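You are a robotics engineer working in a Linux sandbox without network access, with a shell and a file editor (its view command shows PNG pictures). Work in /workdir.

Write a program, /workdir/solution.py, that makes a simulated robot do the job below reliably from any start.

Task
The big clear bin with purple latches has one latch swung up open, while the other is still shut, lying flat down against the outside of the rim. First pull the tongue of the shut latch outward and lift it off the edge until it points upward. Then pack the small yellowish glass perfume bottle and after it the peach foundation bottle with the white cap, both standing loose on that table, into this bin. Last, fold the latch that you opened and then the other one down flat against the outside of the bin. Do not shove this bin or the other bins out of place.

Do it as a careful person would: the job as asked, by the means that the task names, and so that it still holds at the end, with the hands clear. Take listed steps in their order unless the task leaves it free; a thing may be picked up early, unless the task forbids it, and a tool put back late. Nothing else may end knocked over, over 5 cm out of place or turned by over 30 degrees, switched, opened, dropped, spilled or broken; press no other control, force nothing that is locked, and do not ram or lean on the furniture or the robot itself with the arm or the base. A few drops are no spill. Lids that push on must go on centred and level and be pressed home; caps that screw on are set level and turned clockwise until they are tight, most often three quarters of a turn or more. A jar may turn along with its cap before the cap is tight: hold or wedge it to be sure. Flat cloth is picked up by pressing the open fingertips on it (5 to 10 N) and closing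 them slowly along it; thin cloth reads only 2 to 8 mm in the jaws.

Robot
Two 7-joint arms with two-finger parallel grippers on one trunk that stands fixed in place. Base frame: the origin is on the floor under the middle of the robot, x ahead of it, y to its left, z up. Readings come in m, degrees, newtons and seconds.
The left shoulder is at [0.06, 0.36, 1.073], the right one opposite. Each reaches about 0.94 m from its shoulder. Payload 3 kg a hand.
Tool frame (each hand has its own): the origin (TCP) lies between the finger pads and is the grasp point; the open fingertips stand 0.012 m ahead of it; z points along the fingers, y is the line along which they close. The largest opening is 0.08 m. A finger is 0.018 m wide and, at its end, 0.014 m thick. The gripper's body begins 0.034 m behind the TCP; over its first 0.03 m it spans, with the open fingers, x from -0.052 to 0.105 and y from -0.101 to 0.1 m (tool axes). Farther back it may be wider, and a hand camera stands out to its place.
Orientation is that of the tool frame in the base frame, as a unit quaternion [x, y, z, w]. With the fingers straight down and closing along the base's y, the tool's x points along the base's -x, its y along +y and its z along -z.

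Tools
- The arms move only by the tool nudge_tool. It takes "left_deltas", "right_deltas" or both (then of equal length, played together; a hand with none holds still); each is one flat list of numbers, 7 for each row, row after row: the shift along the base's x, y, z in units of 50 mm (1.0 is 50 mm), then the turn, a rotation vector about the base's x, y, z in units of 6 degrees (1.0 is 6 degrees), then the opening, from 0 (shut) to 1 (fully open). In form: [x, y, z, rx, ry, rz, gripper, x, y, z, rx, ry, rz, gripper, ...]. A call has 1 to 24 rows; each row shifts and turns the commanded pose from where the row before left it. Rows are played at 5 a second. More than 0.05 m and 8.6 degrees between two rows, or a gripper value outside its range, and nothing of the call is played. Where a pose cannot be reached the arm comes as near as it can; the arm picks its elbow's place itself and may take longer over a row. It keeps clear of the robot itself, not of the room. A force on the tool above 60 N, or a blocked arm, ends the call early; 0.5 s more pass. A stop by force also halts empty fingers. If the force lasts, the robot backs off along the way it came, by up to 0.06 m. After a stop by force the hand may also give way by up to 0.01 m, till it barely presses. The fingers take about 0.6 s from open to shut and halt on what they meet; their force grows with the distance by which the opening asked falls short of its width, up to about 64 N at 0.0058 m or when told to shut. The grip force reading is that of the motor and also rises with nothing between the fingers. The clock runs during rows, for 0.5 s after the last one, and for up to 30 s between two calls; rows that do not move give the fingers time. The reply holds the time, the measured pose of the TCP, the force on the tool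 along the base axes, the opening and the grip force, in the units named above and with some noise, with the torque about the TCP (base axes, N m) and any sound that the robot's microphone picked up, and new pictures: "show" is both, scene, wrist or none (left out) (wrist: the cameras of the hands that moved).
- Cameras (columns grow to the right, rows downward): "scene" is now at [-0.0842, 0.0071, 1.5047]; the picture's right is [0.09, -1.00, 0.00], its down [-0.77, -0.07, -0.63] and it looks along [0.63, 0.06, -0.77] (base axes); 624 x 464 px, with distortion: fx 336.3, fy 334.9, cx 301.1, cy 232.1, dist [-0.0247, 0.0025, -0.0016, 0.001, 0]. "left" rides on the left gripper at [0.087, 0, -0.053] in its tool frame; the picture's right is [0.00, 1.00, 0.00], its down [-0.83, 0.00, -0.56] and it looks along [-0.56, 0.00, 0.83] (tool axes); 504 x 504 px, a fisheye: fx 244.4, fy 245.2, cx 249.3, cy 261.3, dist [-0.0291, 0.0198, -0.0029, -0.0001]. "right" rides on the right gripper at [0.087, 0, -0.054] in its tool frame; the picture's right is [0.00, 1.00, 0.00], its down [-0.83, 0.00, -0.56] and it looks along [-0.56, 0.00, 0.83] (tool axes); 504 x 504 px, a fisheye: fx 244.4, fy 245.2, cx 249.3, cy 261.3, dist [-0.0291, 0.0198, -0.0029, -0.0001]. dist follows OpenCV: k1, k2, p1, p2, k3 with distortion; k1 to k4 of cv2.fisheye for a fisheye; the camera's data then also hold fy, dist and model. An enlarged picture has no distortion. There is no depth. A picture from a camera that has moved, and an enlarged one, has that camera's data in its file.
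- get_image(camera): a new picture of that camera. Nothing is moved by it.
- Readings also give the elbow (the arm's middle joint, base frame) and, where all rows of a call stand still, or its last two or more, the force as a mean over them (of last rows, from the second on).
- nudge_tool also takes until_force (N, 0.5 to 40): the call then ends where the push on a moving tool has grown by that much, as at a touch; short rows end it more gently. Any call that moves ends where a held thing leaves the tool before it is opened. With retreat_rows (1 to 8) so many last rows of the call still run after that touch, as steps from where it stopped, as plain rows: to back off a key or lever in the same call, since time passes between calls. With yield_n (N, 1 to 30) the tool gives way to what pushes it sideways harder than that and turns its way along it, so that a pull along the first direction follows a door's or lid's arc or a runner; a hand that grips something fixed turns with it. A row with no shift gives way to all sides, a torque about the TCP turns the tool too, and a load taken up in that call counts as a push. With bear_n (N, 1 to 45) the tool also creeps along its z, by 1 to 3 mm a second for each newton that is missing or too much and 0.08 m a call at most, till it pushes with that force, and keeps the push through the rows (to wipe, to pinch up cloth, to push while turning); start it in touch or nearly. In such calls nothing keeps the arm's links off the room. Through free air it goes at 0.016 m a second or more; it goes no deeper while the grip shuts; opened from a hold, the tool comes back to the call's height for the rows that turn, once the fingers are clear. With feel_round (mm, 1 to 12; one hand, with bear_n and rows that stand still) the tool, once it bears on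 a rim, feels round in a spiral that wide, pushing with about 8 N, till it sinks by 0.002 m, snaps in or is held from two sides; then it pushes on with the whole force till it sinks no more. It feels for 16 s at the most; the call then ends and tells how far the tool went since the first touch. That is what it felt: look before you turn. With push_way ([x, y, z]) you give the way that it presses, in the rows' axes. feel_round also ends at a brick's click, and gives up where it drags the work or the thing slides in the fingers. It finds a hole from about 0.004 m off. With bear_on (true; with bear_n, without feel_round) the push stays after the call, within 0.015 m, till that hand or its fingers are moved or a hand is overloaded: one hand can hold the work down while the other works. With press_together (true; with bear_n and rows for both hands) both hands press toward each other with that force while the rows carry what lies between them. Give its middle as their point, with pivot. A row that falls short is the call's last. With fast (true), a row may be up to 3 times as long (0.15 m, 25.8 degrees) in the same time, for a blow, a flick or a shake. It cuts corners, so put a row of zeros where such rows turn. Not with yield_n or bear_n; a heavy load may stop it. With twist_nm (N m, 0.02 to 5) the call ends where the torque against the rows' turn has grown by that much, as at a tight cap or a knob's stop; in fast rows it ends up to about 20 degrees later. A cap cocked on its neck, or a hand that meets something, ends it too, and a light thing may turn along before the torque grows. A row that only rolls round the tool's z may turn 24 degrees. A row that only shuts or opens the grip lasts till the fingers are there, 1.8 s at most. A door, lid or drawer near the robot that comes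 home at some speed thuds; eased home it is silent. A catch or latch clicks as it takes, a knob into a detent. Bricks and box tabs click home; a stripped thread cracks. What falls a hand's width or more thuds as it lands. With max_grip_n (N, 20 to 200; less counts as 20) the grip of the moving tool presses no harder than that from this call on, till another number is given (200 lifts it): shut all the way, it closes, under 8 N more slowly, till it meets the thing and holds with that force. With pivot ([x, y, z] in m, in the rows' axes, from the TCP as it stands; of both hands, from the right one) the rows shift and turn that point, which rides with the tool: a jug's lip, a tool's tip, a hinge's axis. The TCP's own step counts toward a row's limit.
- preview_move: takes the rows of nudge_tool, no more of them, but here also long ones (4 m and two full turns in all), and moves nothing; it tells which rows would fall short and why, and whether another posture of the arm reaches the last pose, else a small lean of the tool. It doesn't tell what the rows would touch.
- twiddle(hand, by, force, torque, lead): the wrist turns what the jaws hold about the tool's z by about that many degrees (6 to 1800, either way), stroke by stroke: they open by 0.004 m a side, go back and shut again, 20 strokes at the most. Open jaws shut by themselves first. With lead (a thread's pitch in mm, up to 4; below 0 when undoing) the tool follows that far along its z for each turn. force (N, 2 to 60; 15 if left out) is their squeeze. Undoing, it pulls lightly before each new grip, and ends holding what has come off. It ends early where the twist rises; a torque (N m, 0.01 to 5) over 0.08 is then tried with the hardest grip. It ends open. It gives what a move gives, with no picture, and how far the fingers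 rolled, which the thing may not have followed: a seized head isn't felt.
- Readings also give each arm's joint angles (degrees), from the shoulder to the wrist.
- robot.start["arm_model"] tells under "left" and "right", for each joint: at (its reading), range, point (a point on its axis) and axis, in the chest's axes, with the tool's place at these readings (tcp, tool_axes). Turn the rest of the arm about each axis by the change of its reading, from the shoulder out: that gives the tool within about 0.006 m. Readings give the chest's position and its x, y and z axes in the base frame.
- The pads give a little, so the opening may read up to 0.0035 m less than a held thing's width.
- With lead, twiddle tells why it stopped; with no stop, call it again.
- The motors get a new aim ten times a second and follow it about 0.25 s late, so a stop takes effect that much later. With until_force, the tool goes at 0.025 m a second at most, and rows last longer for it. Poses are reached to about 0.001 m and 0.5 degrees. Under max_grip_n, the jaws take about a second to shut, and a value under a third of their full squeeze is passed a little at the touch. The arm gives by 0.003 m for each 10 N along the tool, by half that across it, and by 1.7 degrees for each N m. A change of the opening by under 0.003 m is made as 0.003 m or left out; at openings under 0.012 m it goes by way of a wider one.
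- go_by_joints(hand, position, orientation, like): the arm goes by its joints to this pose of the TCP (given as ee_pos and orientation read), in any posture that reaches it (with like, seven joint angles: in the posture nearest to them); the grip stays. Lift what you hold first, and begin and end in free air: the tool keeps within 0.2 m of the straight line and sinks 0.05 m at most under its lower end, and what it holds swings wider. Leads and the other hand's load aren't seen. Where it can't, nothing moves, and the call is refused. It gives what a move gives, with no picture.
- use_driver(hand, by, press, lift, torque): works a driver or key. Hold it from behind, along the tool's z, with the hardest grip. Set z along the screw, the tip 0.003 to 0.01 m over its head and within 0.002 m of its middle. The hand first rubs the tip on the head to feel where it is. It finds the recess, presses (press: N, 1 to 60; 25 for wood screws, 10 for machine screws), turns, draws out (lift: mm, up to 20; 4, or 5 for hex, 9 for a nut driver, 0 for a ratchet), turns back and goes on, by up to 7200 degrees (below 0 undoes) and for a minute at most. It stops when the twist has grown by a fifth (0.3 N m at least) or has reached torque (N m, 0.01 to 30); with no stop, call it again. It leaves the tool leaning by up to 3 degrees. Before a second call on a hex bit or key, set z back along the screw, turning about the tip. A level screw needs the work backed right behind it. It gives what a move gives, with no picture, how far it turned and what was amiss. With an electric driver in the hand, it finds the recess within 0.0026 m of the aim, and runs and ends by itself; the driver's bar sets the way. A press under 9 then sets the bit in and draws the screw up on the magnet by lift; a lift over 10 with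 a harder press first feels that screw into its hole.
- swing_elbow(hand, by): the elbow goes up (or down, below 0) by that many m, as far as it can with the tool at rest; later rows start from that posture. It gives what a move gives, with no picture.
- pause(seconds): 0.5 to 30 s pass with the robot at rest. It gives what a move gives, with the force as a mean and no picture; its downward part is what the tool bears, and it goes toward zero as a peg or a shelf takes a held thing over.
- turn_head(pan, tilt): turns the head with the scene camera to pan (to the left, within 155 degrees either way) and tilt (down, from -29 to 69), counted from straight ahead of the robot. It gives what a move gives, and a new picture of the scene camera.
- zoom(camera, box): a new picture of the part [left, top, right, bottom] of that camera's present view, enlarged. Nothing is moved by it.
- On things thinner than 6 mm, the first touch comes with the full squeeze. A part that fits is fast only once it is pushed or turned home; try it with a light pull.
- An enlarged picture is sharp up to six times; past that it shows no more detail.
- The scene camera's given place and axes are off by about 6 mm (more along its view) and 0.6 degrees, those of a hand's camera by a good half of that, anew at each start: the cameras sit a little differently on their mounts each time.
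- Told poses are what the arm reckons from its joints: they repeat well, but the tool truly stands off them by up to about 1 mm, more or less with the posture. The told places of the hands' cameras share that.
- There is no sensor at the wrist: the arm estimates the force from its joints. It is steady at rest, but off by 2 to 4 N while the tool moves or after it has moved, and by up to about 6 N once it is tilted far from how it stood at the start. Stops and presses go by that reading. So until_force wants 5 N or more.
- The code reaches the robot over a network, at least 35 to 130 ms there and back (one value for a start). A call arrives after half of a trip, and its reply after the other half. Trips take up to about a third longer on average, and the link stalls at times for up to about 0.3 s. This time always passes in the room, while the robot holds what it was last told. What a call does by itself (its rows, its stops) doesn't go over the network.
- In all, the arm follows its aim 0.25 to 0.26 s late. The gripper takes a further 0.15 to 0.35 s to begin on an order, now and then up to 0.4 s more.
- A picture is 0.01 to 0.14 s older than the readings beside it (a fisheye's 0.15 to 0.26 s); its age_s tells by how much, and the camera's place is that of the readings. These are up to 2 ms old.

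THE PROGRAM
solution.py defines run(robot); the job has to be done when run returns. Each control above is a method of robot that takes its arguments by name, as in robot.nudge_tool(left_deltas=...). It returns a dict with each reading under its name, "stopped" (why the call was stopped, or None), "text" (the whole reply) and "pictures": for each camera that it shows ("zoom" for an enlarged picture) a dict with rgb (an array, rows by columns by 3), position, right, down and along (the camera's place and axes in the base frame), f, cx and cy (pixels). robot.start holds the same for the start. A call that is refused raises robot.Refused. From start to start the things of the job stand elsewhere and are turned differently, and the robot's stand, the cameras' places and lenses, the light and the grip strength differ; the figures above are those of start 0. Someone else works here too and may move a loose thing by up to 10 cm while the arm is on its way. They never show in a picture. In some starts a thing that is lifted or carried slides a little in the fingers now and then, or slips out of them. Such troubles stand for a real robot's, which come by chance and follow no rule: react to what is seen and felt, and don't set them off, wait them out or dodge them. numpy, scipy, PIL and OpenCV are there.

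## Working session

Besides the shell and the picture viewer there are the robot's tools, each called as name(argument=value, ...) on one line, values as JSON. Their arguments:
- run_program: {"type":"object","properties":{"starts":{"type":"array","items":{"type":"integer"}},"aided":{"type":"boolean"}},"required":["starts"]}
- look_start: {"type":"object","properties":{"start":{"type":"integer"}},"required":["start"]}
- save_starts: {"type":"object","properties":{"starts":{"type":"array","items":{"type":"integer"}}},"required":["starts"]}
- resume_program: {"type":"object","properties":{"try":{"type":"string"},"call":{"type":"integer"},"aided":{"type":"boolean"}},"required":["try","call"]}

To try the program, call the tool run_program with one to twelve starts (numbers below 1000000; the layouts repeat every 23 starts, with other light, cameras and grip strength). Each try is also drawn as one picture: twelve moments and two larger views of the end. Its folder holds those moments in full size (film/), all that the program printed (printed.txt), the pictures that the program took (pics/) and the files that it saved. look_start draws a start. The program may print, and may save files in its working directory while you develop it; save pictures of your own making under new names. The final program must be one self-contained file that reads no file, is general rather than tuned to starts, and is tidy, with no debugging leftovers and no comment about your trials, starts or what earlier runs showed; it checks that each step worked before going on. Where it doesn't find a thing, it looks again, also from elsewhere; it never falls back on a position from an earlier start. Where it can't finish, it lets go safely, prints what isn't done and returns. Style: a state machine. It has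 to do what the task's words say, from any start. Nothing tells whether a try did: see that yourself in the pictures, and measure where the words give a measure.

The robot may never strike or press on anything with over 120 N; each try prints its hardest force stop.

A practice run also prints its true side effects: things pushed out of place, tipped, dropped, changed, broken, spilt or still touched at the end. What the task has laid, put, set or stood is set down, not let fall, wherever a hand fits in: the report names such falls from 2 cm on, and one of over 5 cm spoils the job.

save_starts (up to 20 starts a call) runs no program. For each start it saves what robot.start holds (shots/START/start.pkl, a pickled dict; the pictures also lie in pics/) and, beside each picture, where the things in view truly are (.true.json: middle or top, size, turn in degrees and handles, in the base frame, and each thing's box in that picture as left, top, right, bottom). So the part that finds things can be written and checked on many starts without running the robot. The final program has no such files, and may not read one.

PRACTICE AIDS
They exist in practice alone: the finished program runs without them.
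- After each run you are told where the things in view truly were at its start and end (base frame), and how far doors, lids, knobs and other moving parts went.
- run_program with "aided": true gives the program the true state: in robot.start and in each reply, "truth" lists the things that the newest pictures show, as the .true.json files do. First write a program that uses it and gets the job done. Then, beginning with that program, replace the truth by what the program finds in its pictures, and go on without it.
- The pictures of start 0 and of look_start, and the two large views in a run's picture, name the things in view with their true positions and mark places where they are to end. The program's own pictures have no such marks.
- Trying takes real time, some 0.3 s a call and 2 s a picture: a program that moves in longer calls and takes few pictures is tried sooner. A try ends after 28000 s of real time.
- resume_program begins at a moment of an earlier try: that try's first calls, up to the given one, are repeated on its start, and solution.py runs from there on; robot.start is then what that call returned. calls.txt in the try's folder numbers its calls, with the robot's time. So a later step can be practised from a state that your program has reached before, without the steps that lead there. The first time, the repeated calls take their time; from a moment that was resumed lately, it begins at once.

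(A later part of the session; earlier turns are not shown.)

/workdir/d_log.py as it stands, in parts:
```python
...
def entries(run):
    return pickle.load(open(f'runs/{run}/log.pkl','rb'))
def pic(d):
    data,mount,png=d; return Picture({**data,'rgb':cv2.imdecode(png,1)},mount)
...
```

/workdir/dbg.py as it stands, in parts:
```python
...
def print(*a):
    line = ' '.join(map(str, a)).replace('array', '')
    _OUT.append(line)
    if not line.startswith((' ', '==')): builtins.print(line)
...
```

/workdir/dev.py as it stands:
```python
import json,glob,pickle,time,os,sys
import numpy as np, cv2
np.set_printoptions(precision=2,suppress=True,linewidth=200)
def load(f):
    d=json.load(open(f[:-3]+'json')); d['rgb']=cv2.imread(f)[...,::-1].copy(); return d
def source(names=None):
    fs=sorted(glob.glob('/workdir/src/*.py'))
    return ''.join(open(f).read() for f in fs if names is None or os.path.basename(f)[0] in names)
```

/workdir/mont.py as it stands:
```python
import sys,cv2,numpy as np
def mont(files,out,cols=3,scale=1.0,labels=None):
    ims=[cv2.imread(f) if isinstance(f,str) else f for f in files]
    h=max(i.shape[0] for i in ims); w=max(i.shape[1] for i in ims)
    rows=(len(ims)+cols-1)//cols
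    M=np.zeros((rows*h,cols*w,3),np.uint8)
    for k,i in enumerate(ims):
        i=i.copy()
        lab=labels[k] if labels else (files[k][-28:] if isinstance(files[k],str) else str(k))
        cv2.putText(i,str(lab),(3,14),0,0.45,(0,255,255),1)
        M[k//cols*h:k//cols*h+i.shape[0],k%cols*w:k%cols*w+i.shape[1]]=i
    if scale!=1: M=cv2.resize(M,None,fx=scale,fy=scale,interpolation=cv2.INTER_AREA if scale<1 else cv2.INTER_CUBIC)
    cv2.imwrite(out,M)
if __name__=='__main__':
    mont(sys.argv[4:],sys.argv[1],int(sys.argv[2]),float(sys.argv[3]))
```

run_program(starts=[23,24,25,26,27,28,29,30,31,32,33,34], aided=true)

```text
start 23: the program ran to its end; ended at 374 s after 283 calls; force stops 0; side effects: none; picture: runs/024_start23/film.png
truly, at the start (base frame, m): purple bin latch middle [0.701, -0.127, 0.904], turned to 0.0 degrees (shut 0.0, open 180.0); slim perfume bottle middle [0.707, -0.337, 0.781], turned 60.0 degrees; brow kit bin middle [0.706, 0.06, 0.826], turned -1.0 degrees; peach foundation bottle middle [0.605, -0.243, 0.795], turned 77.0 degrees; purple bin latch middle [0.711, 0.248, 0.921], turned to 180.0 degrees (shut 0.0, open 180.0); cream brow kit middle [0.668, 0.126, 0.782], turned 106.0 degrees; cream brow kit middle [0.738, 0.114, 0.782], turned 110.0 degrees; mascara bag middle [0.654, 0.145, 0.758], turned 89.0 degrees; mascara bag middle [0.763, 0.143, 0.758], turned 89.0 degrees; navy brow kit middle [0.735, -0.035, 0.818], turned 107.0 degrees; mascara bag middle [0.651, -0.022, 0.794], turned 85.0 degrees
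truly, at the end (base frame, m): purple bin latch middle [0.701, -0.124, 0.904], turned to 0.0 degrees (shut 0.0, open 180.0); slim perfume bottle middle [0.734, 0.116, 0.833], turned 92.0 degrees; brow kit bin middle [0.705, 0.064, 0.826], turned -1.0 degrees; peach foundation bottle middle [0.664, 0.127, 0.847], turned 75.0 degrees; purple bin latch middle [0.71, 0.252, 0.904], turned to 0.0 degrees (shut 0.0, open 180.0); wand concealer bag middle [0.23, 0.729, 0.905], turned 8.0 degrees; wand concealer bag middle [0.225, 0.727, 0.869], turned 99.0 degrees; wand concealer bag middle [0.292, 0.727, 0.832], turned 7.0 degrees; wand concealer bag middle [0.212, 0.75, 0.833], turned 172.0 degrees; wand concealer bag middle [0.535, 0.742, 0.886], turned -7.0 degrees; wand concealer bag middle [0.483, 0.646, 0.831], turned 157.0 degrees; lip balm bag middle [0.275, 0.632, 0.785], turned -56.0 degrees; lip balm bag middle [0.341, 0.611, 0.783], turned 175.0 degrees; wand concealer bag middle [0.35, 0.684, 0.788], turned -94.0 degrees; wand concealer bag middle [0.39, 0.689, 0.791], turned -56.0 degrees; bagged bin middle [0.273, 0.692, 0.793], turned -6.0 degrees
truly, parts that move: purple bin latch turns from 0 (shut) to 180 (open) degrees: 0 at the start, 0 to 0.6 on the way, 0.6 at the end; purple bin latch turns from 0 (shut) to 180 (open) degrees: 180 at the start, 180 to 180 on the way, 180 at the end; purple bin latch turns from 0 (shut) to 180 (open) degrees: 180 at the start, 180 to 180 on the way, 180 at the end; purple bin latch turns from 0 (shut) to 180 (open) degrees: 21.3 at the start, 0 to 127.9 on the way, 0 at the end; purple bin latch turns from 0 (shut) to 180 (open) degrees: 180 at the start, 10.2 to 180 on the way, 10.2 at the end; purple bin latch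 turns from 0 (shut) to 180 (open) degrees: 180 at the start, -0 to 180 on the way, 0 at the end; purple bin latch turns from 0 (shut) to 180 (open) degrees: 180 at the start, -0 to 180 on the way, 0 at the end; purple bin latch turns from 0 (shut) to 180 (open) degrees: 14.6 at the start, 14.6 to 14.6 on the way, 14.6 at the end
Done.

start 24: the program ran to its end; ended at 437 s after 336 calls; force stops 0; side effects: none; picture: runs/024_start24/film.png
truly, at the start (base frame, m): purple bin latch middle [0.72, 0.071, 0.918], turned to 0.0 degrees (shut 0.0, open 180.0); slim perfume bottle middle [0.638, 0.015, 0.794], turned -141.0 degrees; brow kit bin middle [0.707, 0.259, 0.839], turned 4.0 degrees; peach foundation bottle middle [0.599, -0.31, 0.808], turned 139.0 degrees; purple bin latch middle [0.693, 0.446, 0.934], turned to 180.0 degrees (shut 0.0, open 180.0); cream brow kit middle [0.662, 0.32, 0.795], turned 112.0 degrees; mascara bag middle [0.66, 0.172, 0.807], turned 91.0 degrees; mascara bag middle [0.647, 0.338, 0.771], turned 95.0 degrees
truly, at the end (base frame, m): purple bin latch middle [0.72, 0.071, 0.918], turned to 0.0 degrees (shut 0.0, open 180.0); slim perfume bottle middle [0.731, 0.314, 0.846], turned 168.0 degrees; brow kit bin middle [0.707, 0.259, 0.839], turned 4.0 degrees; peach foundation bottle middle [0.659, 0.319, 0.86], turned -124.0 degrees; purple bin latch middle [0.693, 0.446, 0.918], turned to 0.0 degrees (shut 0.0, open 180.0); wand concealer bag middle [0.108, 0.786, 0.919], turned 15.0 degrees; wand concealer bag middle [0.37, 0.737, 0.844], turned 165.0 degrees; wand concealer bag middle [0.409, 0.839, 0.899], turned 0.0 degrees; wand concealer bag middle [0.53, 0.76, 0.906], turned -23.0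 degrees; wand concealer bag middle [0.104, 0.783, 0.883], turned 106.0 degrees; wand concealer bag middle [0.17, 0.792, 0.845], turned 14.0 degrees; lip balm bag middle [0.233, 0.683, 0.796], turned -178.0 degrees; wand concealer bag middle [0.494, 0.739, 0.85], turned 1.0 degrees; wand concealer bag middle [0.381, 0.862, 0.866], turned 177.0 degrees; wand concealer bag middle [0.271, 0.768, 0.804], turned -49.0 degrees; wand concealer bag middle [0.233, 0.757, 0.801], turned -87.0 degrees
truly, parts that move: purple bin latch turns from 0 (shut) to 180 (open) degrees: 0 at the start, 0 to 180 on the way, 0 at the end; purple bin latch turns from 0 (shut) to 180 (open) degrees: 180 at the start, -0 to 180 on the way, 0 at the end; purple bin latch turns from 0 (shut) to 180 (open) degrees: 180 at the start, 9.5 to 180 on the way, 9.5 at the end
Done.

start 25: the program ran to its end; ended at 362 s after 292 calls; force stops 1, the hardest at 60 N; side effects: none; picture: runs/024_start25/film.png
truly, at the start (base frame, m): purple bin latch middle [0.502, -0.426, 0.917], turned to 0.0 degrees (shut 0.0, open 180.0); slim perfume bottle middle [0.391, -0.733, 0.794], turned -149.0 degrees; brow kit bin middle [0.645, -0.305, 0.839], turned -50.0 degrees; peach foundation bottle middle [0.252, -0.696, 0.808], turned -75.0 degrees; purple bin latch middle [0.789, -0.184, 0.934], turned to 180.0 degrees (shut 0.0, open 180.0); navy brow kit middle [0.594, -0.39, 0.831], turned 58.0 degrees; mascara bag middle [0.547, -0.319, 0.807], turned 37.0 degrees
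truly, at the end (base frame, m): purple bin latch middle [0.503, -0.425, 0.917], turned to 0.0 degrees (shut 0.0, open 180.0); slim perfume bottle middle [0.708, -0.291, 0.846], turned -125.0 degrees; brow kit bin middle [0.646, -0.304, 0.839], turned -50.0 degrees; peach foundation bottle middle [0.669, -0.229, 0.86], turned -2.0 degrees; purple bin latch middle [0.79, -0.182, 0.917], turned to 0.0 degrees (shut 0.0, open 180.0)
truly, parts that move: purple bin latch turns from 0 (shut) to 180 (open) degrees: 0 at the start, 0 to 0 on the way, 0 at the end; purple bin latch turns from 0 (shut) to 180 (open) degrees: 180 at the start, 180 to 180 on the way, 180 at the end; purple bin latch turns from 0 (shut) to 180 (open) degrees: 0.3 at the start, 0.3 to 0.3 on the way, 0.3 at the end; purple bin latch turns from 0 (shut) to 180 (open) degrees: 28.2 at the start, 28.2 to 130.7 on the way, 130.7 at the end; purple bin latch turns from 0 (shut) to 180 (open) degrees: 180 at the start, 180 to 180 on the way, 180 at the end; purple bin latch turns from 0 (shut) to 180 (open) degrees: 180 at the start, 11.3 to 180 on the way, 11.3 at the end; purple bin latch turns from 0 (shut) to 180 (open) degrees: 180 at the start, 180 to 180 on the way, 180 at the end; purple bin latch turns from 0 (shut) to 180 (open) degrees: 11.1 at the start, 11.1 to 11.1 on the way, 11.1 at the end
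PICK: the carry was stopped: stopped in row 5 (right hand): the held thing left the tool; the commanded pose is now the measured one
putting the bottle back: the perfume bottle slipped out of the fingers
Done.

start 26: the program ran to its end; ended at 519 s after 390 calls; force stops 0; side effects: none; picture: runs/024_start26/film.png
truly, at the start (base frame, m): purple bin latch middle [0.719, 0.104, 0.901], turned to 0.0 degrees (shut 0.0, open 180.0); slim perfume bottle middle [0.656, -0.177, 0.778], turned -2.0 degrees; brow kit bin middle [0.719, 0.292, 0.823], turned 0.0 degrees; peach foundation bottle middle [0.648, -0.329, 0.792], turned -46.0 degrees; purple bin latch middle [0.72, 0.48, 0.918], turned to 180.0 degrees (shut 0.0, open 180.0); cream brow kit middle [0.679, 0.356, 0.779], turned 107.0 degrees; mascara bag middle [0.665, 0.375, 0.755], turned 91.0 degrees; mascara bag middle [0.666, 0.208, 0.791], turned 87.0 degrees; cream brow kit middle [0.75, 0.346, 0.779], turned 111.0 degrees
truly, at the end (base frame, m): purple bin latch middle [0.719, 0.104, 0.901], turned to 0.0 degrees (shut 0.0, open 180.0); slim perfume bottle middle [0.747, 0.345, 0.83], turned 87.0 degrees; brow kit bin middle [0.719, 0.292, 0.823], turned 0.0 degrees; peach foundation bottle middle [0.674, 0.355, 0.844], turned -45.0 degrees; purple bin latch middle [0.719, 0.48, 0.901], turned to 0.0 degrees (shut 0.0, open 180.0); wand concealer bag middle [0.118, 0.82, 0.902], turned 13.0 degrees; wand concealer bag middle [0.378, 0.763, 0.827], turned 163.0 degrees; wand concealer bag middle [0.42, 0.863, 0.883], turned -2.0 degrees; wand concealer bag middle [0.539, 0.781, 0.89], turned -24.0 degrees; wand concealer bag middle [0.113, 0.818, 0.866],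 turned 104.0 degrees
truly, parts that move: purple bin latch turns from 0 (shut) to 180 (open) degrees: 0 at the start, 0 to 180 on the way, 0 at the end; purple bin latch turns from 0 (shut) to 180 (open) degrees: 180 at the start, 18.7 to 180 on the way, 18.7 at the end; purple bin latch turns from 0 (shut) to 180 (open) degrees: 19.6 at the start, 10.8 to 180 on the way, 10.8 at the end; purple bin latch turns from 0 (shut) to 180 (open) degrees: 11.3 at the start, -0 to 11.3 on the way, 0 at the end; purple bin latch turns from 0 (shut) to 180 (open) degrees: 0 at the start, 0 to 0 on the way, 0 at the end; purple bin latch turns from 0 (shut) to 180 (open) degrees: 10.9 at the start, 10.9 to 10.9 on the way, 10.9 at the end
STOW: the carry was stopped: stopped in row 7 (left hand): the held thing left the tool; the commanded pose is now the measured one
putting the bottle back: the foundation bottle slipped out of the fingers
Done.

start 27: the program ran to its end; ended at 417 s after 309 calls; force stops 0; side effects: none; picture: runs/024_start27/film.png
truly, at the start (base frame, m): purple bin latch middle [0.706, 0.111, 0.9], turned to 0.0 degrees (shut 0.0, open 180.0); slim perfume bottle middle [0.725, -0.099, 0.777], turned -75.0 degrees; brow kit bin middle [0.685, 0.298, 0.822], turned 6.0 degrees; peach foundation bottle middle [0.775, -0.224, 0.791], turned 75.0 degrees; purple bin latch middle [0.665, 0.485, 0.917], turned to 180.0 degrees (shut 0.0, open 180.0); cream brow kit middle [0.638, 0.358, 0.778], turned 114.0 degrees; mascara bag middle [0.622, 0.374, 0.754], turned 97.0 degrees; cream brow kit middle [0.71, 0.355, 0.778], turned 117.0 degrees; silver mascara middle [0.84, 0.489, 0.852], turned 26.0 degrees
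truly, at the end (base frame, m): purple bin latch middle [0.706, 0.105, 0.9], turned to 0.0 degrees (shut 0.0, open 180.0); slim perfume bottle middle [0.705, 0.353, 0.829], turned -10.0 degrees; brow kit bin middle [0.686, 0.292, 0.822], turned 6.0 degrees; peach foundation bottle middle [0.636, 0.352, 0.843], turned 67.0 degrees; purple bin latch middle [0.666, 0.479, 0.9], turned to 0.0 degrees (shut 0.0, open 180.0); wand concealer bag middle [0.451, 0.764, 0.889], turned -18.0 degrees; wand concealer bag middle [0.323, 0.832, 0.882], turned 5.0 degrees; wand concealer bag middle [0.293, 0.727, 0.827], turned 169.0 degrees; wand concealer bag middle [0.416, 0.74, 0.833], turned 6.0 degrees; wand concealer bag middle [0.294, 0.853, 0.848], turned -179.0 degrees; wand concealer bag middle [0.442, 0.857, 0.872], turned -143.0 degrees
truly, parts that move: purple bin latch turns from 0 (shut) to 180 (open) degrees: 0 at the start, 0 to 0 on the way, 0 at the end; purple bin latch turns from 0 (shut) to 180 (open) degrees: 180 at the start, 180 to 180 on the way, 180 at the end; purple bin latch turns from 0 (shut) to 180 (open) degrees: 0.1 at the start, 0.1 to 0.1 on the way, 0.1 at the end; purple bin latch turns from 0 (shut) to 180 (open) degrees: 29.2 at the start, 29.2 to 130.2 on the way, 130.2 at the end; purple bin latch turns from 0 (shut) to 180 (open) degrees: 180 at the start, 180 to 180 on the way, 180 at the end; purple bin latch turns from 0 (shut) to 180 (open) degrees: 180 at the start, 14.8 to 180 on the way, 14.8 at the end; purple bin latch turns from 0 (shut) to 180 (open) degrees: 11.2 at the start, 11.2 to 11.2 on the way, 11.2 at the end; purple bin latch turns from 0 (shut) to 180 (open) degrees: 180 at the start, 180 to 180 on the way, 180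 at the end
Done.

start 28: the program ran to its end; ended at 375 s after 341 calls; force stops 0; side effects: none; picture: runs/024_start28/film.png
truly, at the start (base frame, m): purple bin latch middle [0.726, 0.125, 0.91], turned to 0.0 degrees (shut 0.0, open 180.0); slim perfume bottle middle [0.792, -0.259, 0.786], turned -115.0 degrees; brow kit bin middle [0.71, 0.313, 0.831], turned 5.0 degrees; peach foundation bottle middle [0.833, -0.166, 0.8], turned 17.0 degrees; purple bin latch middle [0.694, 0.5, 0.927], turned to 180.0 degrees (shut 0.0, open 180.0)
truly, at the end (base frame, m): purple bin latch middle [0.725, 0.126, 0.927], turned to 180.0 degrees (shut 0.0, open 180.0); slim perfume bottle middle [0.792, -0.259, 0.786], turned -115.0 degrees; brow kit bin middle [0.71, 0.314, 0.831], turned 4.0 degrees; peach foundation bottle middle [0.833, -0.166, 0.8], turned 17.0 degrees; purple bin latch middle [0.696, 0.501, 0.927], turned to 180.0 degrees (shut 0.0, open 180.0); wand concealer bag middle [0.488, 0.784, 0.899], turned -19.0 degrees; wand concealer bag middle [0.328, 0.752, 0.836], turned 168.0 degrees; wand concealer bag middle [0.362, 0.856, 0.892], turned 3.0 degrees; wand concealer bag middle [0.452, 0.761, 0.843], turned 4.0 degrees; wand concealer bag middle [0.333, 0.877, 0.858], turned 180.0 degrees
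truly, parts that move: purple bin latch turns from 0 (shut) to 180 (open) degrees: 0 at the start, 0 to 0 on the way, 0 at the end; purple bin latch turns from 0 (shut) to 180 (open) degrees: 180 at the start, 180 to 180 on the way, 180 at the end; purple bin latch turns from 0 (shut) to 180 (open) degrees: 0 at the start, 0 to 0 on the way, 0 at the end; purple bin latch turns from 0 (shut) to 180 (open) degrees: 0.2 at the start, 0.2 to 0.2 on the way, 0.2 at the end; purple bin latch turns from 0 (shut) to 180 (open) degrees: 26.9 at the start, 26.7 to 180 on the way, 180 at the end; purple bin latch turns from 0 (shut) to 180 (open) degrees: 180 at the start, 180 to 180 on the way, 180 at the end
PICK: the right hand did not get through: stopped in row 6 (right hand): the force on the tool changed by as much as was asked; the commanded pose now lies on the row's line, as far along as the tool got
PICK: the right hand did not get through: stopped in row 5 (right hand): the force on the tool changed by as much as was asked; the commanded pose now lies on the row's line, as far along as the tool got
PICK: the right hand did not get through: stopped in row 6 (right hand): the force on the tool changed by as much as was asked; the commanded pose now lies on the row's line, as far along as the tool got
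PICK: the right hand did not get through: stopped in row 5 (right hand): the force on the tool changed by as much as was asked; the commanded pose now lies on the row's line, as far along as the tool got
PICK: the right hand did not get through: stopped in row 6 (right hand): the force on the tool changed by as much as was asked; the commanded pose now lies on the row's line, as far along as the tool got
PICK: the right hand did not get through: stopped in row 5 (right hand): the force on the tool changed by as much as was asked; the commanded pose now lies on the row's line, as far along as the tool got
PICK: the right hand did not get through: stopped in row 5 (right hand): the force on the tool changed by as much as was asked; the commanded pose now lies on the row's line, as far along as the tool got
PICK: the right hand did not get through: stopped in row 6 (right hand): the force on the tool changed by as much as was asked; the commanded pose now lies on the row's line, as far along as the tool got
Not done: pack the perfume bottle; pack the foundation bottle; fold the latch that was shut; fold the other latch.

start 29: the program ran to its end; ended at 401 s after 309 calls; force stops 0; side effects: none; picture: runs/024_start29/film.png
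truly, at the start (base frame, m): purple bin latch middle [0.702, 0.042, 0.902], turned to 0.0 degrees (shut 0.0, open 180.0); slim perfume bottle middle [0.564, -0.287, 0.778], turned -63.0 degrees; brow kit bin middle [0.711, 0.23, 0.823], turned -3.0 degrees; peach foundation bottle middle [0.545, -0.097, 0.792], turned -14.0 degrees; purple bin latch middle [0.72, 0.418, 0.919], turned to 180.0 degrees (shut 0.0, open 180.0); wand concealer bag middle [0.553, 0.726, 0.89], turned -27.0 degrees
truly, at the end (base frame, m): purple bin latch middle [0.703, 0.043, 0.902], turned to 0.0 degrees (shut 0.0, open 180.0); slim perfume bottle middle [0.742, 0.283, 0.83], turned -12.0 degrees; brow kit bin middle [0.711, 0.231, 0.823], turned -3.0 degrees; peach foundation bottle middle [0.673, 0.295, 0.844], turned -21.0 degrees; purple bin latch middle [0.72, 0.418, 0.902], turned to 0.0 degrees (shut 0.0, open 180.0); wand concealer bag middle [0.437, 0.814, 0.884], turned -4.0 degrees; wand concealer bag middle [0.39, 0.715, 0.828], turned 160.0 degrees; wand concealer bag middle [0.129, 0.782, 0.867], turned 102.0 degrees; wand concealer bag middle [0.553, 0.726, 0.89], turned -27.0 degrees; wand concealer bag middle [0.195, 0.786, 0.829], turned 10.0 degrees; wand concealer bag middle [0.411, 0.839, 0.85], turned 172.0 degrees; lip balm bag middle [0.25, 0.672, 0.78], turned 178.0 degrees
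truly, parts that move: purple bin latch turns from 0 (shut) to 180 (open) degrees: 0 at the start, 0 to 0.2 on the way, 0.2 at the end; purple bin latch turns from 0 (shut) to 180 (open) degrees: 180 at the start, -0 to 180 on the way, 0 at the end; purple bin latch turns from 0 (shut) to 180 (open) degrees: 22.7 at the start, -0 to 180 on the way, 0 at the end; purple bin latch turns from 0 (shut) to 180 (open) degrees: 180 at the start, 10.6 to 180 on the way, 10.6 at the end; purple bin latch turns from 0 (shut) to 180 (open) degrees: 10.9 at the start, 10.9 to 10.9 on the way, 10.9 at the end
Done.

start 30: the program ran to its end; ended at 392 s after 307 calls; force stops 0; side effects: none; picture: runs/024_start30/film.png
truly, at the start (base frame, m): purple bin latch middle [0.689, 0.168, 0.905], turned to 0.0 degrees (shut 0.0, open 180.0); slim perfume bottle middle [0.75, -0.004, 0.781], turned -151.0 degrees; brow kit bin middle [0.671, 0.355, 0.826], turned 5.0 degrees; peach foundation bottle middle [0.652, -0.246, 0.795], turned 114.0 degrees; purple bin latch middle [0.654, 0.542, 0.922], turned to 180.0 degrees (shut 0.0, open 180.0)
truly, at the end (base frame, m): purple bin latch middle [0.688, 0.172, 0.905], turned to 0.0 degrees (shut 0.0, open 180.0); slim perfume bottle middle [0.695, 0.412, 0.833], turned -103.0 degrees; brow kit bin middle [0.671, 0.359, 0.826], turned 5.0 degrees; peach foundation bottle middle [0.622, 0.419, 0.847], turned 141.0 degrees; purple bin latch middle [0.654, 0.546, 0.905], turned to 0.0 degrees (shut 0.0, open 180.0); wand concealer bag middle [0.446, 0.825, 0.893], turned -19.0 degrees; wand concealer bag middle [0.287, 0.792, 0.831], turned 168.0 degrees; wand concealer bag middle [0.319, 0.895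, 0.887], turned 4.0 degrees; wand concealer bag middle [0.41, 0.802, 0.838], turned 5.0 degrees
truly, parts that move: purple bin latch turns from 0 (shut) to 180 (open) degrees: 0 at the start, 0 to 0 on the way, 0 at the end; purple bin latch turns from 0 (shut) to 180 (open) degrees: 180 at the start, 180 to 180 on the way, 180 at the end; purple bin latch turns from 0 (shut) to 180 (open) degrees: 180 at the start, 180 to 180 on the way, 180 at the end; purple bin latch turns from 0 (shut) to 180 (open) degrees: 0.1 at the start, 0.1 to 0.1 on the way, 0.1 at the end; purple bin latch turns from 0 (shut) to 180 (open) degrees: 21.5 at the start, 15.7 to 130.6 on the way, 130.6 at the end; purple bin latch turns from 0 (shut) to 180 (open) degrees: 180 at the start, 10.9 to 180 on the way, 10.9 at the end; purple bin latch turns from 0 (shut) to 180 (open) degrees: 180 at the start, 12.2 to 180 on the way, 12.2 at the end; purple bin latch turns from 0 (shut) to 180 (open) degrees: 180 at the start, 0 to 180 on the way, 0 at the end
Done.

start 31: the program ran to its end; ended at 452 s after 336 calls; force stops 0; side effects: none; picture: runs/024_start31/film.png
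truly, at the start (base frame, m): purple bin latch middle [0.708, 0.112, 0.906], turned to 0.0 degrees (shut 0.0, open 180.0); slim perfume bottle middle [0.602, -0.368, 0.783], turned 113.0 degrees; brow kit bin middle [0.652, 0.292, 0.828], turned 17.0 degrees; peach foundation bottle middle [0.74, -0.066, 0.797], turned 122.0 degrees; purple bin latch middle [0.597, 0.471, 0.923], turned to 180.0 degrees (shut 0.0, open 180.0); cream brow kit middle [0.595, 0.342, 0.784], turned 125.0 degrees; mascara bag middle [0.576, 0.355, 0.76], turned 108.0 degrees; mascara bag middle [0.627, 0.196, 0.796], turned 104.0 degrees; cream brow kit middle [0.666, 0.352, 0.784], turned 128.0 degrees; navy brow kit middle [0.71, 0.21, 0.82], turned 125.0 degrees; mascara bag middle [0.625, 0.197, 0.76], turned 107.0 degrees; mascara bag middle [0.68, 0.388, 0.76], turned 108.0 degrees; mascara bag middle [0.729, 0.226, 0.796], turned 107.0 degrees
truly, at the end (base frame, m): purple bin latch middle [0.706, 0.115, 0.906], turned to 0.0 degrees (shut 0.0, open 180.0); slim perfume bottle middle [0.662, 0.351, 0.835], turned -155.0 degrees; brow kit bin middle [0.651, 0.295, 0.828], turned 17.0 degrees; peach foundation bottle middle [0.593, 0.343, 0.849], turned 127.0 degrees; purple bin latch middle [0.597, 0.475, 0.906], turned to 0.0 degrees (shut 0.0, open 180.0); wand concealer bag middle [0.487, 0.764, 0.895], turned -20.0 degrees; wand concealer bag middle [0.362, 0.838, 0.888], turned 2.0 degrees; wand concealer bag middle [0.327, 0.734, 0.832], turned 167.0 degrees; wand concealer bag middle [0.451, 0.742, 0.839], turned 3.0 degrees; wand concealer bag middle [0.333, 0.86, 0.854], turned 179.0 degrees
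truly, parts that move: purple bin latch turns from 0 (shut) to 180 (open) degrees: 0 at the start, 0 to 0 on the way, 0 at the end; purple bin latch turns from 0 (shut) to 180 (open) degrees: 180 at the start, 180 to 180 on the way, 180 at the end; purple bin latch turns from 0 (shut) to 180 (open) degrees: 0 at the start, 0 to 0.2 on the way, 0.2 at the end; purple bin latch turns from 0 (shut) to 180 (open) degrees: 180 at the start, 180 to 180 on the way, 180 at the end; purple bin latch turns from 0 (shut) to 180 (open) degrees: 180 at the start, 180 to 180 on the way, 180 at the end; purple bin latch turns from 0 (shut) to 180 (open) degrees: 22.2 at the start, 0 to 132.9 on the way, 0 at the end; purple bin latch turns from 0 (shut) to 180 (open) degrees: 180 at the start, -0 to 180 on the way, 0 at the end; purple bin latch turns from 0 (shut) to 180 (open) degrees: 180 at the start, 12.4 to 180 on the way, 12.4 at the end
Done.

start 32: the program ran to its end; ended at 424 s after 337 calls; force stops 0; side effects: none; picture: runs/024_start32/film.png
truly, at the start (base frame, m): purple bin latch middle [0.681, 0.113, 0.918], turned to 0.0 degrees (shut 0.0, open 180.0); slim perfume bottle middle [0.733, -0.344, 0.795], turned 109.0 degrees; brow kit bin middle [0.694, 0.3, 0.84], turned -4.0 degrees; peach foundation bottle middle [0.669, -0.122, 0.809], turned -54.0 degrees; purple bin latch middle [0.708, 0.488, 0.935], turned to 180.0 degrees (shut 0.0, open 180.0); cream brow kit middle [0.659, 0.368, 0.796], turned 103.0 degrees; mascara bag middle [0.646, 0.387, 0.772], turned 87.0 degrees; wand concealer bag middle [0.606, 0.737, 0.907], turned -31.0 degrees; cream brow kit middle [0.728, 0.352, 0.796], turned 107.0 degrees; mascara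 bag middle [0.636, 0.221, 0.808], turned 83.0 degrees; wand concealer bag middle [0.567, 0.721, 0.851], turned -7.0 degrees; navy brow kit middle [0.719, 0.204, 0.832], turned 104.0 degrees; mascara bag middle [0.755, 0.38, 0.772], turned 87.0 degrees; wand concealer bag middle [0.686, 0.713, 0.846], turned -3.0 degrees; mascara bag middle [0.635, 0.222, 0.772], turned 85.0 degrees; wand concealer bag middle [0.444, 0.737, 0.845], turned 157.0 degrees
truly, at the end (base frame, m): purple bin latch middle [0.68, 0.113, 0.918], turned to 0.0 degrees (shut 0.0, open 180.0); slim perfume bottle middle [0.726, 0.353, 0.847], turned -150.0 degrees; brow kit bin middle [0.694, 0.3, 0.84], turned -4.0 degrees; peach foundation bottle middle [0.658, 0.367, 0.861], turned -76.0 degrees; purple bin latch middle [0.708, 0.488, 0.918], turned to 0.0 degrees (shut 0.0, open 180.0); wand concealer bag middle [0.444, 0.737, 0.845], turned 157.0 degrees; wand concealer bag middle [0.497, 0.832, 0.9], turned -8.0 degrees; lip balm bag middle [0.301, 0.703, 0.797], turned 174.0 degrees; lip balm bag middle [0.236, 0.725, 0.799], turned -57.0 degrees
truly, parts that move: purple bin latch turns from 0 (shut) to 180 (open) degrees: 0 at the start, 0 to 0.3 on the way, 0.3 at the end; purple bin latch turns from 0 (shut) to 180 (open) degrees: 180 at the start, -0 to 180 on the way, 0 at the end; purple bin latch turns from 0 (shut) to 180 (open) degrees: 27.2 at the start, 0 to 180 on the way, 0 at the end; purple bin latch turns from 0 (shut) to 180 (open) degrees: 10.3 at the start, 10.3 to 10.3 on the way, 10.3 at the end; purple bin latch turns from 0 (shut) to 180 (open) degrees: 180 at the start, 180 to 180 on the way, 180 at the end; purple bin latch turns from 0 (shut) to 180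 (open) degrees: -0 at the start, -0 to -0 on the way, 0 at the end; purple bin latch turns from 0 (shut) to 180 (open) degrees: 180 at the start, 10.7 to 180 on the way, 10.7 at the end; purple bin latch turns from 0 (shut) to 180 (open) degrees: 0 at the start, 0 to 0 on the way, 0 at the end
Done.

start 33: the program ran to its end; ended at 493 s after 438 calls; force stops 0; side effects: none; picture: runs/024_start33/film.png
truly, at the start (base frame, m): purple bin latch middle [0.642, 0.02, 0.899], turned to 0.0 degrees (shut 0.0, open 180.0); slim perfume bottle middle [0.709, -0.191, 0.775], turned -105.0 degrees; brow kit bin middle [0.636, 0.208, 0.82], turned 2.0 degrees; peach foundation bottle middle [0.587, -0.37, 0.789], turned -44.0 degrees; purple bin latch middle [0.63, 0.396, 0.916], turned to 180.0 degrees (shut 0.0, open 180.0); cream brow kit middle [0.594, 0.271, 0.776], turned 109.0 degrees; cream brow kit middle [0.665, 0.263, 0.776], turned 113.0 degrees; mascara bag middle [0.579, 0.289, 0.752], turned 92.0 degrees; navy brow kit middle [0.67, 0.114, 0.812], turned 110.0 degrees; mascara bag middle [0.586, 0.123, 0.788], turned 89.0 degrees; mascara bag middle [0.688, 0.293, 0.752], turned 93.0 degrees; mascara bag middle [0.692, 0.125, 0.788], turned 92.0 degrees; mascara bag middle [0.584, 0.124, 0.752], turned 91.0 degrees; silver mascara middle [0.892, 0.368, 0.851], turned 16.0 degrees; mascara bag middle [0.693, 0.126, 0.752], turned 92.0 degrees
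truly, at the end (base frame, m): purple bin latch middle [0.642, 0.022, 0.916], turned to 180.0 degrees (shut 0.0, open 180.0); slim perfume bottle middle [0.661, 0.267, 0.827], turned -43.0 degrees; brow kit bin middle [0.636, 0.21, 0.82], turned 2.0 degrees; peach foundation bottle middle [0.555, -0.174, 0.748], turned 175.0 degrees; purple bin latch middle [0.63, 0.398, 0.916], turned to 180.0 degrees (shut 0.0, open 180.0); wand concealer bag middle [0.442, 0.795, 0.881], turned -5.0 degrees; wand concealer bag middle [0.394, 0.697, 0.825], turned 159.0 degrees; wand concealer bag middle [0.556, 0.706, 0.888], turned -28.0 degrees; wand concealer bag middle [0.417, 0.82, 0.847], turned 171.0 degrees; lip balm bag middle [0.253, 0.657, 0.777], turned 177.0 degrees
truly, parts that move: purple bin latch turns from 0 (shut) to 180 (open) degrees: 0 at the start, 0 to 0 on the way, 0 at the end; purple bin latch turns from 0 (shut) to 180 (open) degrees: 180 at the start, 180 to 180 on the way, 180 at the end; purple bin latch turns from 0 (shut) to 180 (open) degrees: 0.2 at the start, 0.2 to 0.2 on the way, 0.2 at the end; purple bin latch turns from 0 (shut) to 180 (open) degrees: 29.5 at the start, 29.5 to 180 on the way, 180 at the end; purple bin latch turns from 0 (shut) to 180 (open) degrees: 180 at the start, 180 to 180 on the way, 180 at the end
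SET_ASIDE: the foundation bottle slipped out of the fingers
PICK: the foundation bottle has moved
PICK: the foundation bottle has moved
PICK: the foundation bottle has moved
PICK: the foundation bottle has moved
PICK: the foundation bottle has moved
PICK: the foundation bottle has moved
PICK: the foundation bottle has moved
PICK: the foundation bottle has moved
Not done: pack the foundation bottle; fold the latch that was shut; fold the other latch.

start 34: the program ran to its end; ended at 429 s after 335 calls; force stops 0; side effects: none; picture: runs/024_start34/film.png
truly, at the start (base frame, m): purple bin latch middle [0.712, 0.031, 0.91], turned to 0.0 degrees (shut 0.0, open 180.0); slim perfume bottle middle [0.631, -0.377, 0.786], turned -175.0 degrees; brow kit bin middle [0.724, 0.218, 0.831], turned -4.0 degrees; peach foundation bottle middle [0.764, -0.116, 0.8], turned -82.0 degrees; purple bin latch middle [0.737, 0.406, 0.927], turned to 180.0 degrees (shut 0.0, open 180.0); white brow kit middle [0.901, -0.159, 0.807], turned 95.0 degrees; navy brow kit middle [0.75, 0.122, 0.823], turned 104.0 degrees; white brow kit middle [0.943, -0.157, 0.829], turned 66.0 degrees; cream brow kit middle [0.896, -0.153, 0.789], turned -97.0 degrees; mascara bag middle [0.666, 0.138, 0.799], turned 83.0 degrees; blush lip balm middle [0.898, 0.069, 0.834], turned -9.0 degrees; blush lip balm middle [0.922, 0.038, 0.834], turned 160.0 degrees; cream brow kit middle [0.689, 0.285, 0.787], turned 104.0 degrees; mascara bag middle [0.772, 0.13, 0.799], turned 87.0 degrees
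truly, at the end (base frame, m): purple bin latch middle [0.712, 0.031, 0.91], turned to 0.0 degrees (shut 0.0, open 180.0); slim perfume bottle middle [0.759, 0.27, 0.838], turned -74.0 degrees; brow kit bin middle [0.725, 0.218, 0.831], turned -4.0 degrees; peach foundation bottle middle [0.687, 0.285, 0.852], turned -103.0 degrees; purple bin latch middle [0.737, 0.406, 0.91], turned to 0.0 degrees (shut 0.0, open 180.0); wand concealer bag middle [0.159, 0.785, 0.911], turned 10.0 degrees; wand concealer bag middle [0.154, 0.783, 0.875], turned 101.0 degrees; wand concealer bag middle [0.414, 0.71, 0.836], turned 161.0 degrees; wand concealer bag middle [0.463, 0.808, 0.892], turned -5.0 degrees; wand concealer bag middle [0.22, 0.785, 0.838], turned 8.0 degrees; wand concealer bag middle [0.576, 0.718, 0.899], turned -28.0 degrees; lip balm bag middle [0.273, 0.67, 0.789], turned 177.0 degrees; wand concealer bag middle [0.437, 0.833, 0.858], turned 171.0 degrees; wand concealer bag middle [0.319, 0.751, 0.796], turned -53.0 degrees; wand concealer bag middle [0.28, 0.744, 0.793], turned -92.0 degrees; lip balm bag middle [0.207, 0.69, 0.79], turned -53.0 degrees
truly, parts that move: purple bin latch turns from 0 (shut) to 180 (open) degrees: 0 at the start, 0 to 0.2 on the way, 0 at the end; purple bin latch turns from 0 (shut) to 180 (open) degrees: 180 at the start, -0 to 180 on the way, 0 at the end; purple bin latch turns from 0 (shut) to 180 (open) degrees: 24.3 at the start, 0 to 180 on the way, 0 at the end; purple bin latch turns from 0 (shut) to 180 (open) degrees: 180 at the start, 11.3 to 180 on the way, 11.3 at the end; purple bin latch turns from 0 (shut) to 180 (open) degrees: 11 at the start, 11 to 11 on the way, 11 at the end; purple bin latch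 turns from 0 (shut) to 180 (open) degrees: 180 at the start, 180 to 180 on the way, 180 at the end; purple bin latch turns from 0 (shut) to 180 (open) degrees: -0 at the start, -0 to -0 on the way, -0 at the end; purple bin latch turns from 0 (shut) to 180 (open) degrees: 180 at the start, 18.5 to 180 on the way, 18.5 at the end
Done.
```

```bash
cd /workdir && show(){ echo "#### $1"; sed -n '/find_cartons/,/fold_latch/p' runs/024_start$1/trace.txt | cut -c1-165 | head -$2; }; show 25 42; show 28 12; show 33 70 | tail -32
```

```text
#### 25
== find_cartons t=99
   cartons [([ 0.67 , -0.229,  0.805]), ([ 0.706, -0.29 ,  0.805])]
== survey_table t=106
   find perf 3 (1, ([ 0.392, -0.736,  0.794])) 0.65 [([ 1., -3.,  0.])]
   find foun 3 (1, ([ 0.25 , -0.697,  0.808])) 0.79 [([-2., -1.,  0.])]
== pick t=116
   find perf 3 (1, ([ 0.392, -0.735,  0.795])) 0.67 [([ 1., -2.,  1.])]
   find perf 1 (1, ([ 0.394, -0.737,  0.795])) 0.68 [([ 3., -4.,  1.])]
    right True [ 0.392 -0.735  0.829] to [ 0.392 -0.735  0.829] lean 0 w 80.2 [-0.5 -0.8  0.8] tq 0.17 g 0 None 
   find perf 1 (1, ([ 0.396, -0.739,  0.795])) 0.66 [([ 5., -6.,  1.])]
    right True [ 0.392 -0.735  0.829] to [ 0.392 -0.735  0.829] lean 0 w 34.6 [-0.6 -0.8  0.9] tq 0.19 g 34 None 
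    right False [ 0.393 -0.735  0.849] to [ 0.392 -0.735  0.849] lean 0 w 25.8 [ 0.  -0.3 -0.1] tq 0.23 g 8 stopped in row 5 (right hand): the held thing left the to
PICK: the carry was stopped: stopped in row 5 (right hand): the held thing left the tool; the commanded pose is now the measured one
    right True [ 0.393 -0.735  0.809] to [ 0.392 -0.735  0.809] lean 0 w 0.0 [0.9 1.  0.9] tq 0.13 g 24 None 
putting the bottle back: the perfume bottle slipped out of the fingers
== survey_table t=148
   find perf 3 (1, ([ 0.412, -0.759,  0.794])) 0.63 [([ 1., -4.,  0.])]
   find foun 3 (1, ([ 0.25 , -0.697,  0.808])) 0.76 [([-2., -1.,  0.])]
== pick t=160
   find perf 3 (1, ([ 0.412, -0.757,  0.795])) 0.64 [([ 1., -2.,  1.])]
   find perf 1 (1, ([ 0.415, -0.76 ,  0.795])) 0.68 [([ 4., -5.,  1.])]
    right True [ 0.412 -0.757  0.828] to [ 0.412 -0.757  0.829] lean 0 w 80.2 [ 0.5 -0.7  1.5] tq 0.33 g 0 None 
   find perf 1 (1, ([ 0.415, -0.761,  0.795])) 0.66 [([ 4., -6.,  1.])]
    right True [ 0.412 -0.757  0.828] to [ 0.412 -0.757  0.829] lean 0 w 34.6 [ 0.2 -0.8  1.6] tq 0.32 g 34 None 
== stow t=185
    right False [ 0.707 -0.29   0.9  ] to [ 0.706 -0.29   0.864] lean 0 w 29.6 [-0.2  0.3  0.8] tq 0.13 g 29 stopped in row 9 (right hand): touch; the commanded pose
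    right False [ 0.707 -0.29   0.9  ] to [ 0.706 -0.29   0.864] lean 0 w 29.6 [-0.7 -0.1  0.2] tq 0.15 g 29 stopped in row 3 (right hand): touch; the commanded pose
== check_packed t=204
   find perf 3 (1, ([ 0.71 , -0.292,  0.85 ])) 0.65 [([ 1., -1.,  4.])]
== survey_table t=214
   find foun 3 (1, ([ 0.25 , -0.697,  0.808])) 0.79 [([-2., -1.,  0.])]
== pick t=227
   find foun 3 (1, ([ 0.251, -0.697,  0.809])) 0.86 [([-1., -1.,  1.])]
   find foun 1 (1, ([ 0.25 , -0.697,  0.809])) 0.87 [([-2., -1.,  1.])]
    right True [ 0.251 -0.696  0.849] to [ 0.251 -0.697  0.849] lean 0 w 79.8 [0.2 0.  2. ] tq 0.28 g 0 None 
   find foun 1 (1, ([ 0.252, -0.699,  0.809])) 0.91 [([-0., -3.,  1.])]
    right True [ 0.251 -0.696  0.85 ] to [ 0.251 -0.697  0.849] lean 0 w 35.7 [0.3 0.4 1.9] tq 0.27 g 30 None 
== stow t=252
    right False [ 0.669 -0.229  0.901] to [ 0.67  -0.229  0.884] lean 0 w 35.7 [ 0.  -0.5  0.9] tq 0.08 g 29 stopped in row 15 (right hand): touch; the commanded pos
    right False [ 0.67  -0.229  0.9  ] to [ 0.67  -0.229  0.884] lean 0 w 35.7 [ 0.3 -1.2  1.6] tq 0.15 g 29 stopped in row 3 (right hand): touch; the commanded pose
== check_packed t=271
   find foun 3 (1, ([ 0.669, -0.23 ,  0.864])) 0.72 [([-1., -1.,  4.])]
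#### 28
== find_cartons t=114
   cartons [([0.735, 0.37 , 0.797]), ([0.665, 0.374, 0.797])]
== survey_table t=127
   find perf 3 (1, ([ 0.797, -0.262,  0.786])) 0.54 [([ 5., -3., -0.])]
   find foun 3 (1, ([ 0.836, -0.169,  0.8  ])) 0.73 [([ 3., -3., -0.])]
== pick t=142
   find perf 3 (1, ([ 0.795, -0.26 ,  0.787])) 0.62 [([ 3., -1.,  1.])]
   find perf 1 (1, ([ 0.795, -0.257,  0.787])) 0.69 [([3., 2., 1.])]
    right False [ 0.796 -0.26   0.832] to [ 0.795 -0.26   0.821] lean 1 w 80.0 [-0.9  0.2  0.2] tq 0.15 g 0 stopped in row 6 (right hand): touch; the commanded pose 
PICK: the right hand did not get through: stopped in row 6 (right hand): the force on the tool changed by as much as was asked; the commanded pose now lies on the ro
== survey_table t=161
   find perf 3 (1, ([ 0.799, -0.261,  0.786])) 0.54 [([ 7., -2., -0.])]
   find foun 3 (0, ([ 0.558, -0.174,  0.747])) 0.69 [([ 3.,  0., -1.])]
   find foun 1 (0, ([ 0.555, -0.175,  0.747])) 0.75 [([ 0., -1., -1.])]
    right True [ 0.558 -0.174  0.749] to [ 0.558 -0.174  0.749] lean 0 w 61.9 [ 0.7 -2.5  1.6] tq 0.35 g 0 None 
   find foun 1 (0, ([ 0.546, -0.175,  0.747])) 0.19 [([-9., -1., -1.])]
PICK: the foundation bottle has moved
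== survey_table t=297
   find foun 3 (0, ([ 0.554, -0.17 ,  0.747])) 0.47 [([-1.,  4., -1.])]
== pick t=308
   find foun 3 (0, ([ 0.555, -0.174,  0.747])) 0.68 [([ 0.,  0., -1.])]
   find foun 1 (0, ([ 0.556, -0.175,  0.747])) 0.79 [([ 1., -1., -1.])]
    right True [ 0.555 -0.173  0.749] to [ 0.555 -0.174  0.749] lean 0 w 61.9 [-0.8 -0.4  0.6] tq 0.19 g 0 None 
   find foun 1 (0, ([ 0.55 , -0.175,  0.747])) 0.17 [([-5., -1., -1.])]
PICK: the foundation bottle has moved
== survey_table t=328
   find foun 3 (0, ([ 0.555, -0.17 ,  0.747])) 0.46 [([-0.,  4., -1.])]
== pick t=340
   find foun 3 (0, ([ 0.555, -0.174,  0.747])) 0.69 [([ 0., -0., -1.])]
   find foun 1 (0, ([ 0.556, -0.174,  0.747])) 0.76 [([ 1., -0., -1.])]
    right True [ 0.555 -0.175  0.749] to [ 0.555 -0.174  0.749] lean 0 w 61.9 [ 0.2 -1.8  1.5] tq 0.33 g 0 None 
   find foun 1 (0, ([ 0.546, -0.175,  0.747])) 0.16 [([-9., -1., -1.])]
PICK: the foundation bottle has moved
== survey_table t=360
   find foun 3 (0, ([ 0.555, -0.17 ,  0.747])) 0.45 [([-0.,  4., -1.])]
== pick t=371
   find foun 3 (0, ([ 0.557, -0.174,  0.747])) 0.71 [([ 2.,  0., -1.])]
   find foun 1 (0, ([ 0.556, -0.174,  0.747])) 0.82 [([ 1., -0., -1.])]
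    right True [ 0.557 -0.174  0.749] to [ 0.557 -0.174  0.749] lean 0 w 61.9 [-2.  -0.4  0.8] tq 0.35 g 0 None 
   find foun 1 (0, ([ 0.549, -0.175,  0.747])) 0.14 [([-6., -1., -1.])]
PICK: the foundation bottle has moved
== survey_table t=392
   find foun 3 (0, ([ 0.553, -0.17 ,  0.747])) 0.46 [([-2.,  4., -1.])]
== pick t=402
```

```bash
cd /workdir && grep -n -B9 -A26 'STOW:' runs/024_start26/trace.txt | cut -c1-170
```

```text
36-    right False [0.679 0.011 0.833] to [0.68  0.011 0.811] lean 0 w 33.9 [-1.  -0.6 -0.7] tq 0.10 g 31 stopped in row 3 (right hand): touch; the commanded pose now lie
37-== pick t=268
38-   find foun 3 (1, ([0.679, 0.012, 0.792])) 0.57 [([-0., -1., -0.])]
39-   find foun 1 (1, ([0.68 , 0.011, 0.792])) 0.90 [([ 1., -2., -0.])]
40-    left True [0.678 0.012 0.832] to [0.679 0.012 0.832] lean 0 w 80.0 [-0.7  0.   1. ] tq 0.08 g 0 None 
41-   find foun 1 (1, ([0.68 , 0.011, 0.792])) 0.94 [([ 1., -2., -0.])]
42-    left True [0.679 0.012 0.832] to [0.679 0.012 0.832] lean 0 w 33.9 [-0.6  0.2  1.2] tq 0.05 g 31 None 
43-== stow t=300
44-    left False [0.678 0.013 1.01 ] to [0.676 0.356 0.922] lean 0 w 24.4 [-0.2 -0.7 -2.6] tq 0.34 g 0 stopped in row 7 (left hand): the held thing left the tool; the co
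45:STOW: the carry was stopped: stopped in row 7 (left hand): the held thing left the tool; the commanded pose is now the measured one
46-    left False [0.68  0.012 0.863] to [0.679 0.012 0.812] lean 0 w 0.0 [-0.8  0.1  1.7] tq 0.08 g 34 stopped in row 2 (left hand): touch; the commanded pose now lies o
47-putting the bottle back: the foundation bottle slipped out of the fingers
48-== find_bin t=308
49-   latch 3 [0.719 0.479 0.91 ] 179.8 [(([-1.2, -1.1, -0.3]), 180.0)]
50-   latch 3 [0.718 0.103 0.912] 179.6 [(([-0.3, -1. ,  2.1]), 180.0)]
51-== find_cartons t=348
52-   cartons [([0.676, 0.356, 0.789]), ([0.746, 0.346, 0.789])]
53-== survey_table t=362
54-   find foun 3 (1, ([0.674, 0.012, 0.793])) 0.70 [([-5., -2.,  1.])]
55-== pick t=377
56-   find foun 3 (1, ([0.678, 0.014, 0.793])) 0.57 [([-1., -0.,  1.])]
57-   find foun 1 (1, ([0.679, 0.011, 0.793])) 0.90 [([-0., -3.,  1.])]
58-    left True [0.678 0.014 0.833] to [0.678 0.014 0.833] lean 0 w 80.0 [-1.   0.2  1.1] tq 0.11 g 0 None 
59-   find foun 1 (1, ([0.679, 0.011, 0.793])) 0.94 [([-0., -3.,  1.])]
60-    left True [0.678 0.014 0.833] to [0.678 0.014 0.833] lean 0 w 33.6 [-0.8  0.4  1.1] tq 0.09 g 31 None 
61-== stow t=407
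62-    left False [0.675 0.357 0.885] to [0.676 0.356 0.868] lean 0 w 33.6 [-0.2 -1.2  0.4] tq 0.21 g 30 stopped in row 15 (left hand): touch; the commanded pose now lies
63-    left False [0.675 0.357 0.884] to [0.676 0.356 0.868] lean 0 w 33.6 [-0.5 -0.5  1.2] tq 0.09 g 30 stopped in row 3 (left hand): touch; the commanded pose now lies 
64-== check_packed t=424
65-   find foun 3 (1, ([0.673, 0.355, 0.848])) 0.51 [([-2., -1.,  4.])]
66-== fold_latch t=435
67-   latch 3 [0.72  0.104 0.907] 178.5 [(([ 0.6, -0.1, -3.2]), 180.0)]
68-    left True [0.72  0.11  0.893] to [0.72  0.111 0.893] lean 0 w 28.4 [-0.3 -0.5 -0.1] tq 0.11 g 0 None 
69-    left True [0.719 0.108 0.893] to [0.72  0.111 0.893] lean 1 w 21.5 [ 0.3 -3.3  0.3] tq 0.12 g 2 None 
70-    left True [0.719 0.11  0.893] to [0.72  0.111 0.893] lean 0 w 16.2 [-3.  -2.1  0.9] tq 0.39 g 38 None 
71-   latch 3 [0.719 0.102 0.909] -1.6 [(([-0.1, -1.6, -1.4]), 0.0)]
```

```bash
cd /workdir && ls runs/024_start28/film | tr '\n' ' '; python - <<'E'
from d_log import *
ims=[]
E=entries('024_start28')
for i in (2,3): 
    p=pic(E[i][2][len(E[i][2])//2]); ims.append(p.rgb[:430,:,::-1].astype(np.uint8))
print(E[3][2][0][0]['pose'])
E=entries('024_start25'); p=pic(E[4][2][0]); ims.append(cv2.resize(p.rgb[190:405,130:382,::-1].astype(np.uint8),None,fx=2,fy=2,interpolation=cv2.INTER_CUBIC))
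mont(ims,'v/a.png',3,1.0)
E
```

```text
00_0s.png 01_23s.png 02_44s.png 03_67s.png 04_86s.png 05_119s.png 06_144s.png 07_180s.png 08_212s.png 09_267s.png 10_315s.png 11_375s.png (array([ 0.8 , -0.26,  0.88]), array([[-0.79, -0.61, -0.  ],
       [-0.61,  0.79,  0.  ],
       [-0.  ,  0.  , -1.  ]]))
```

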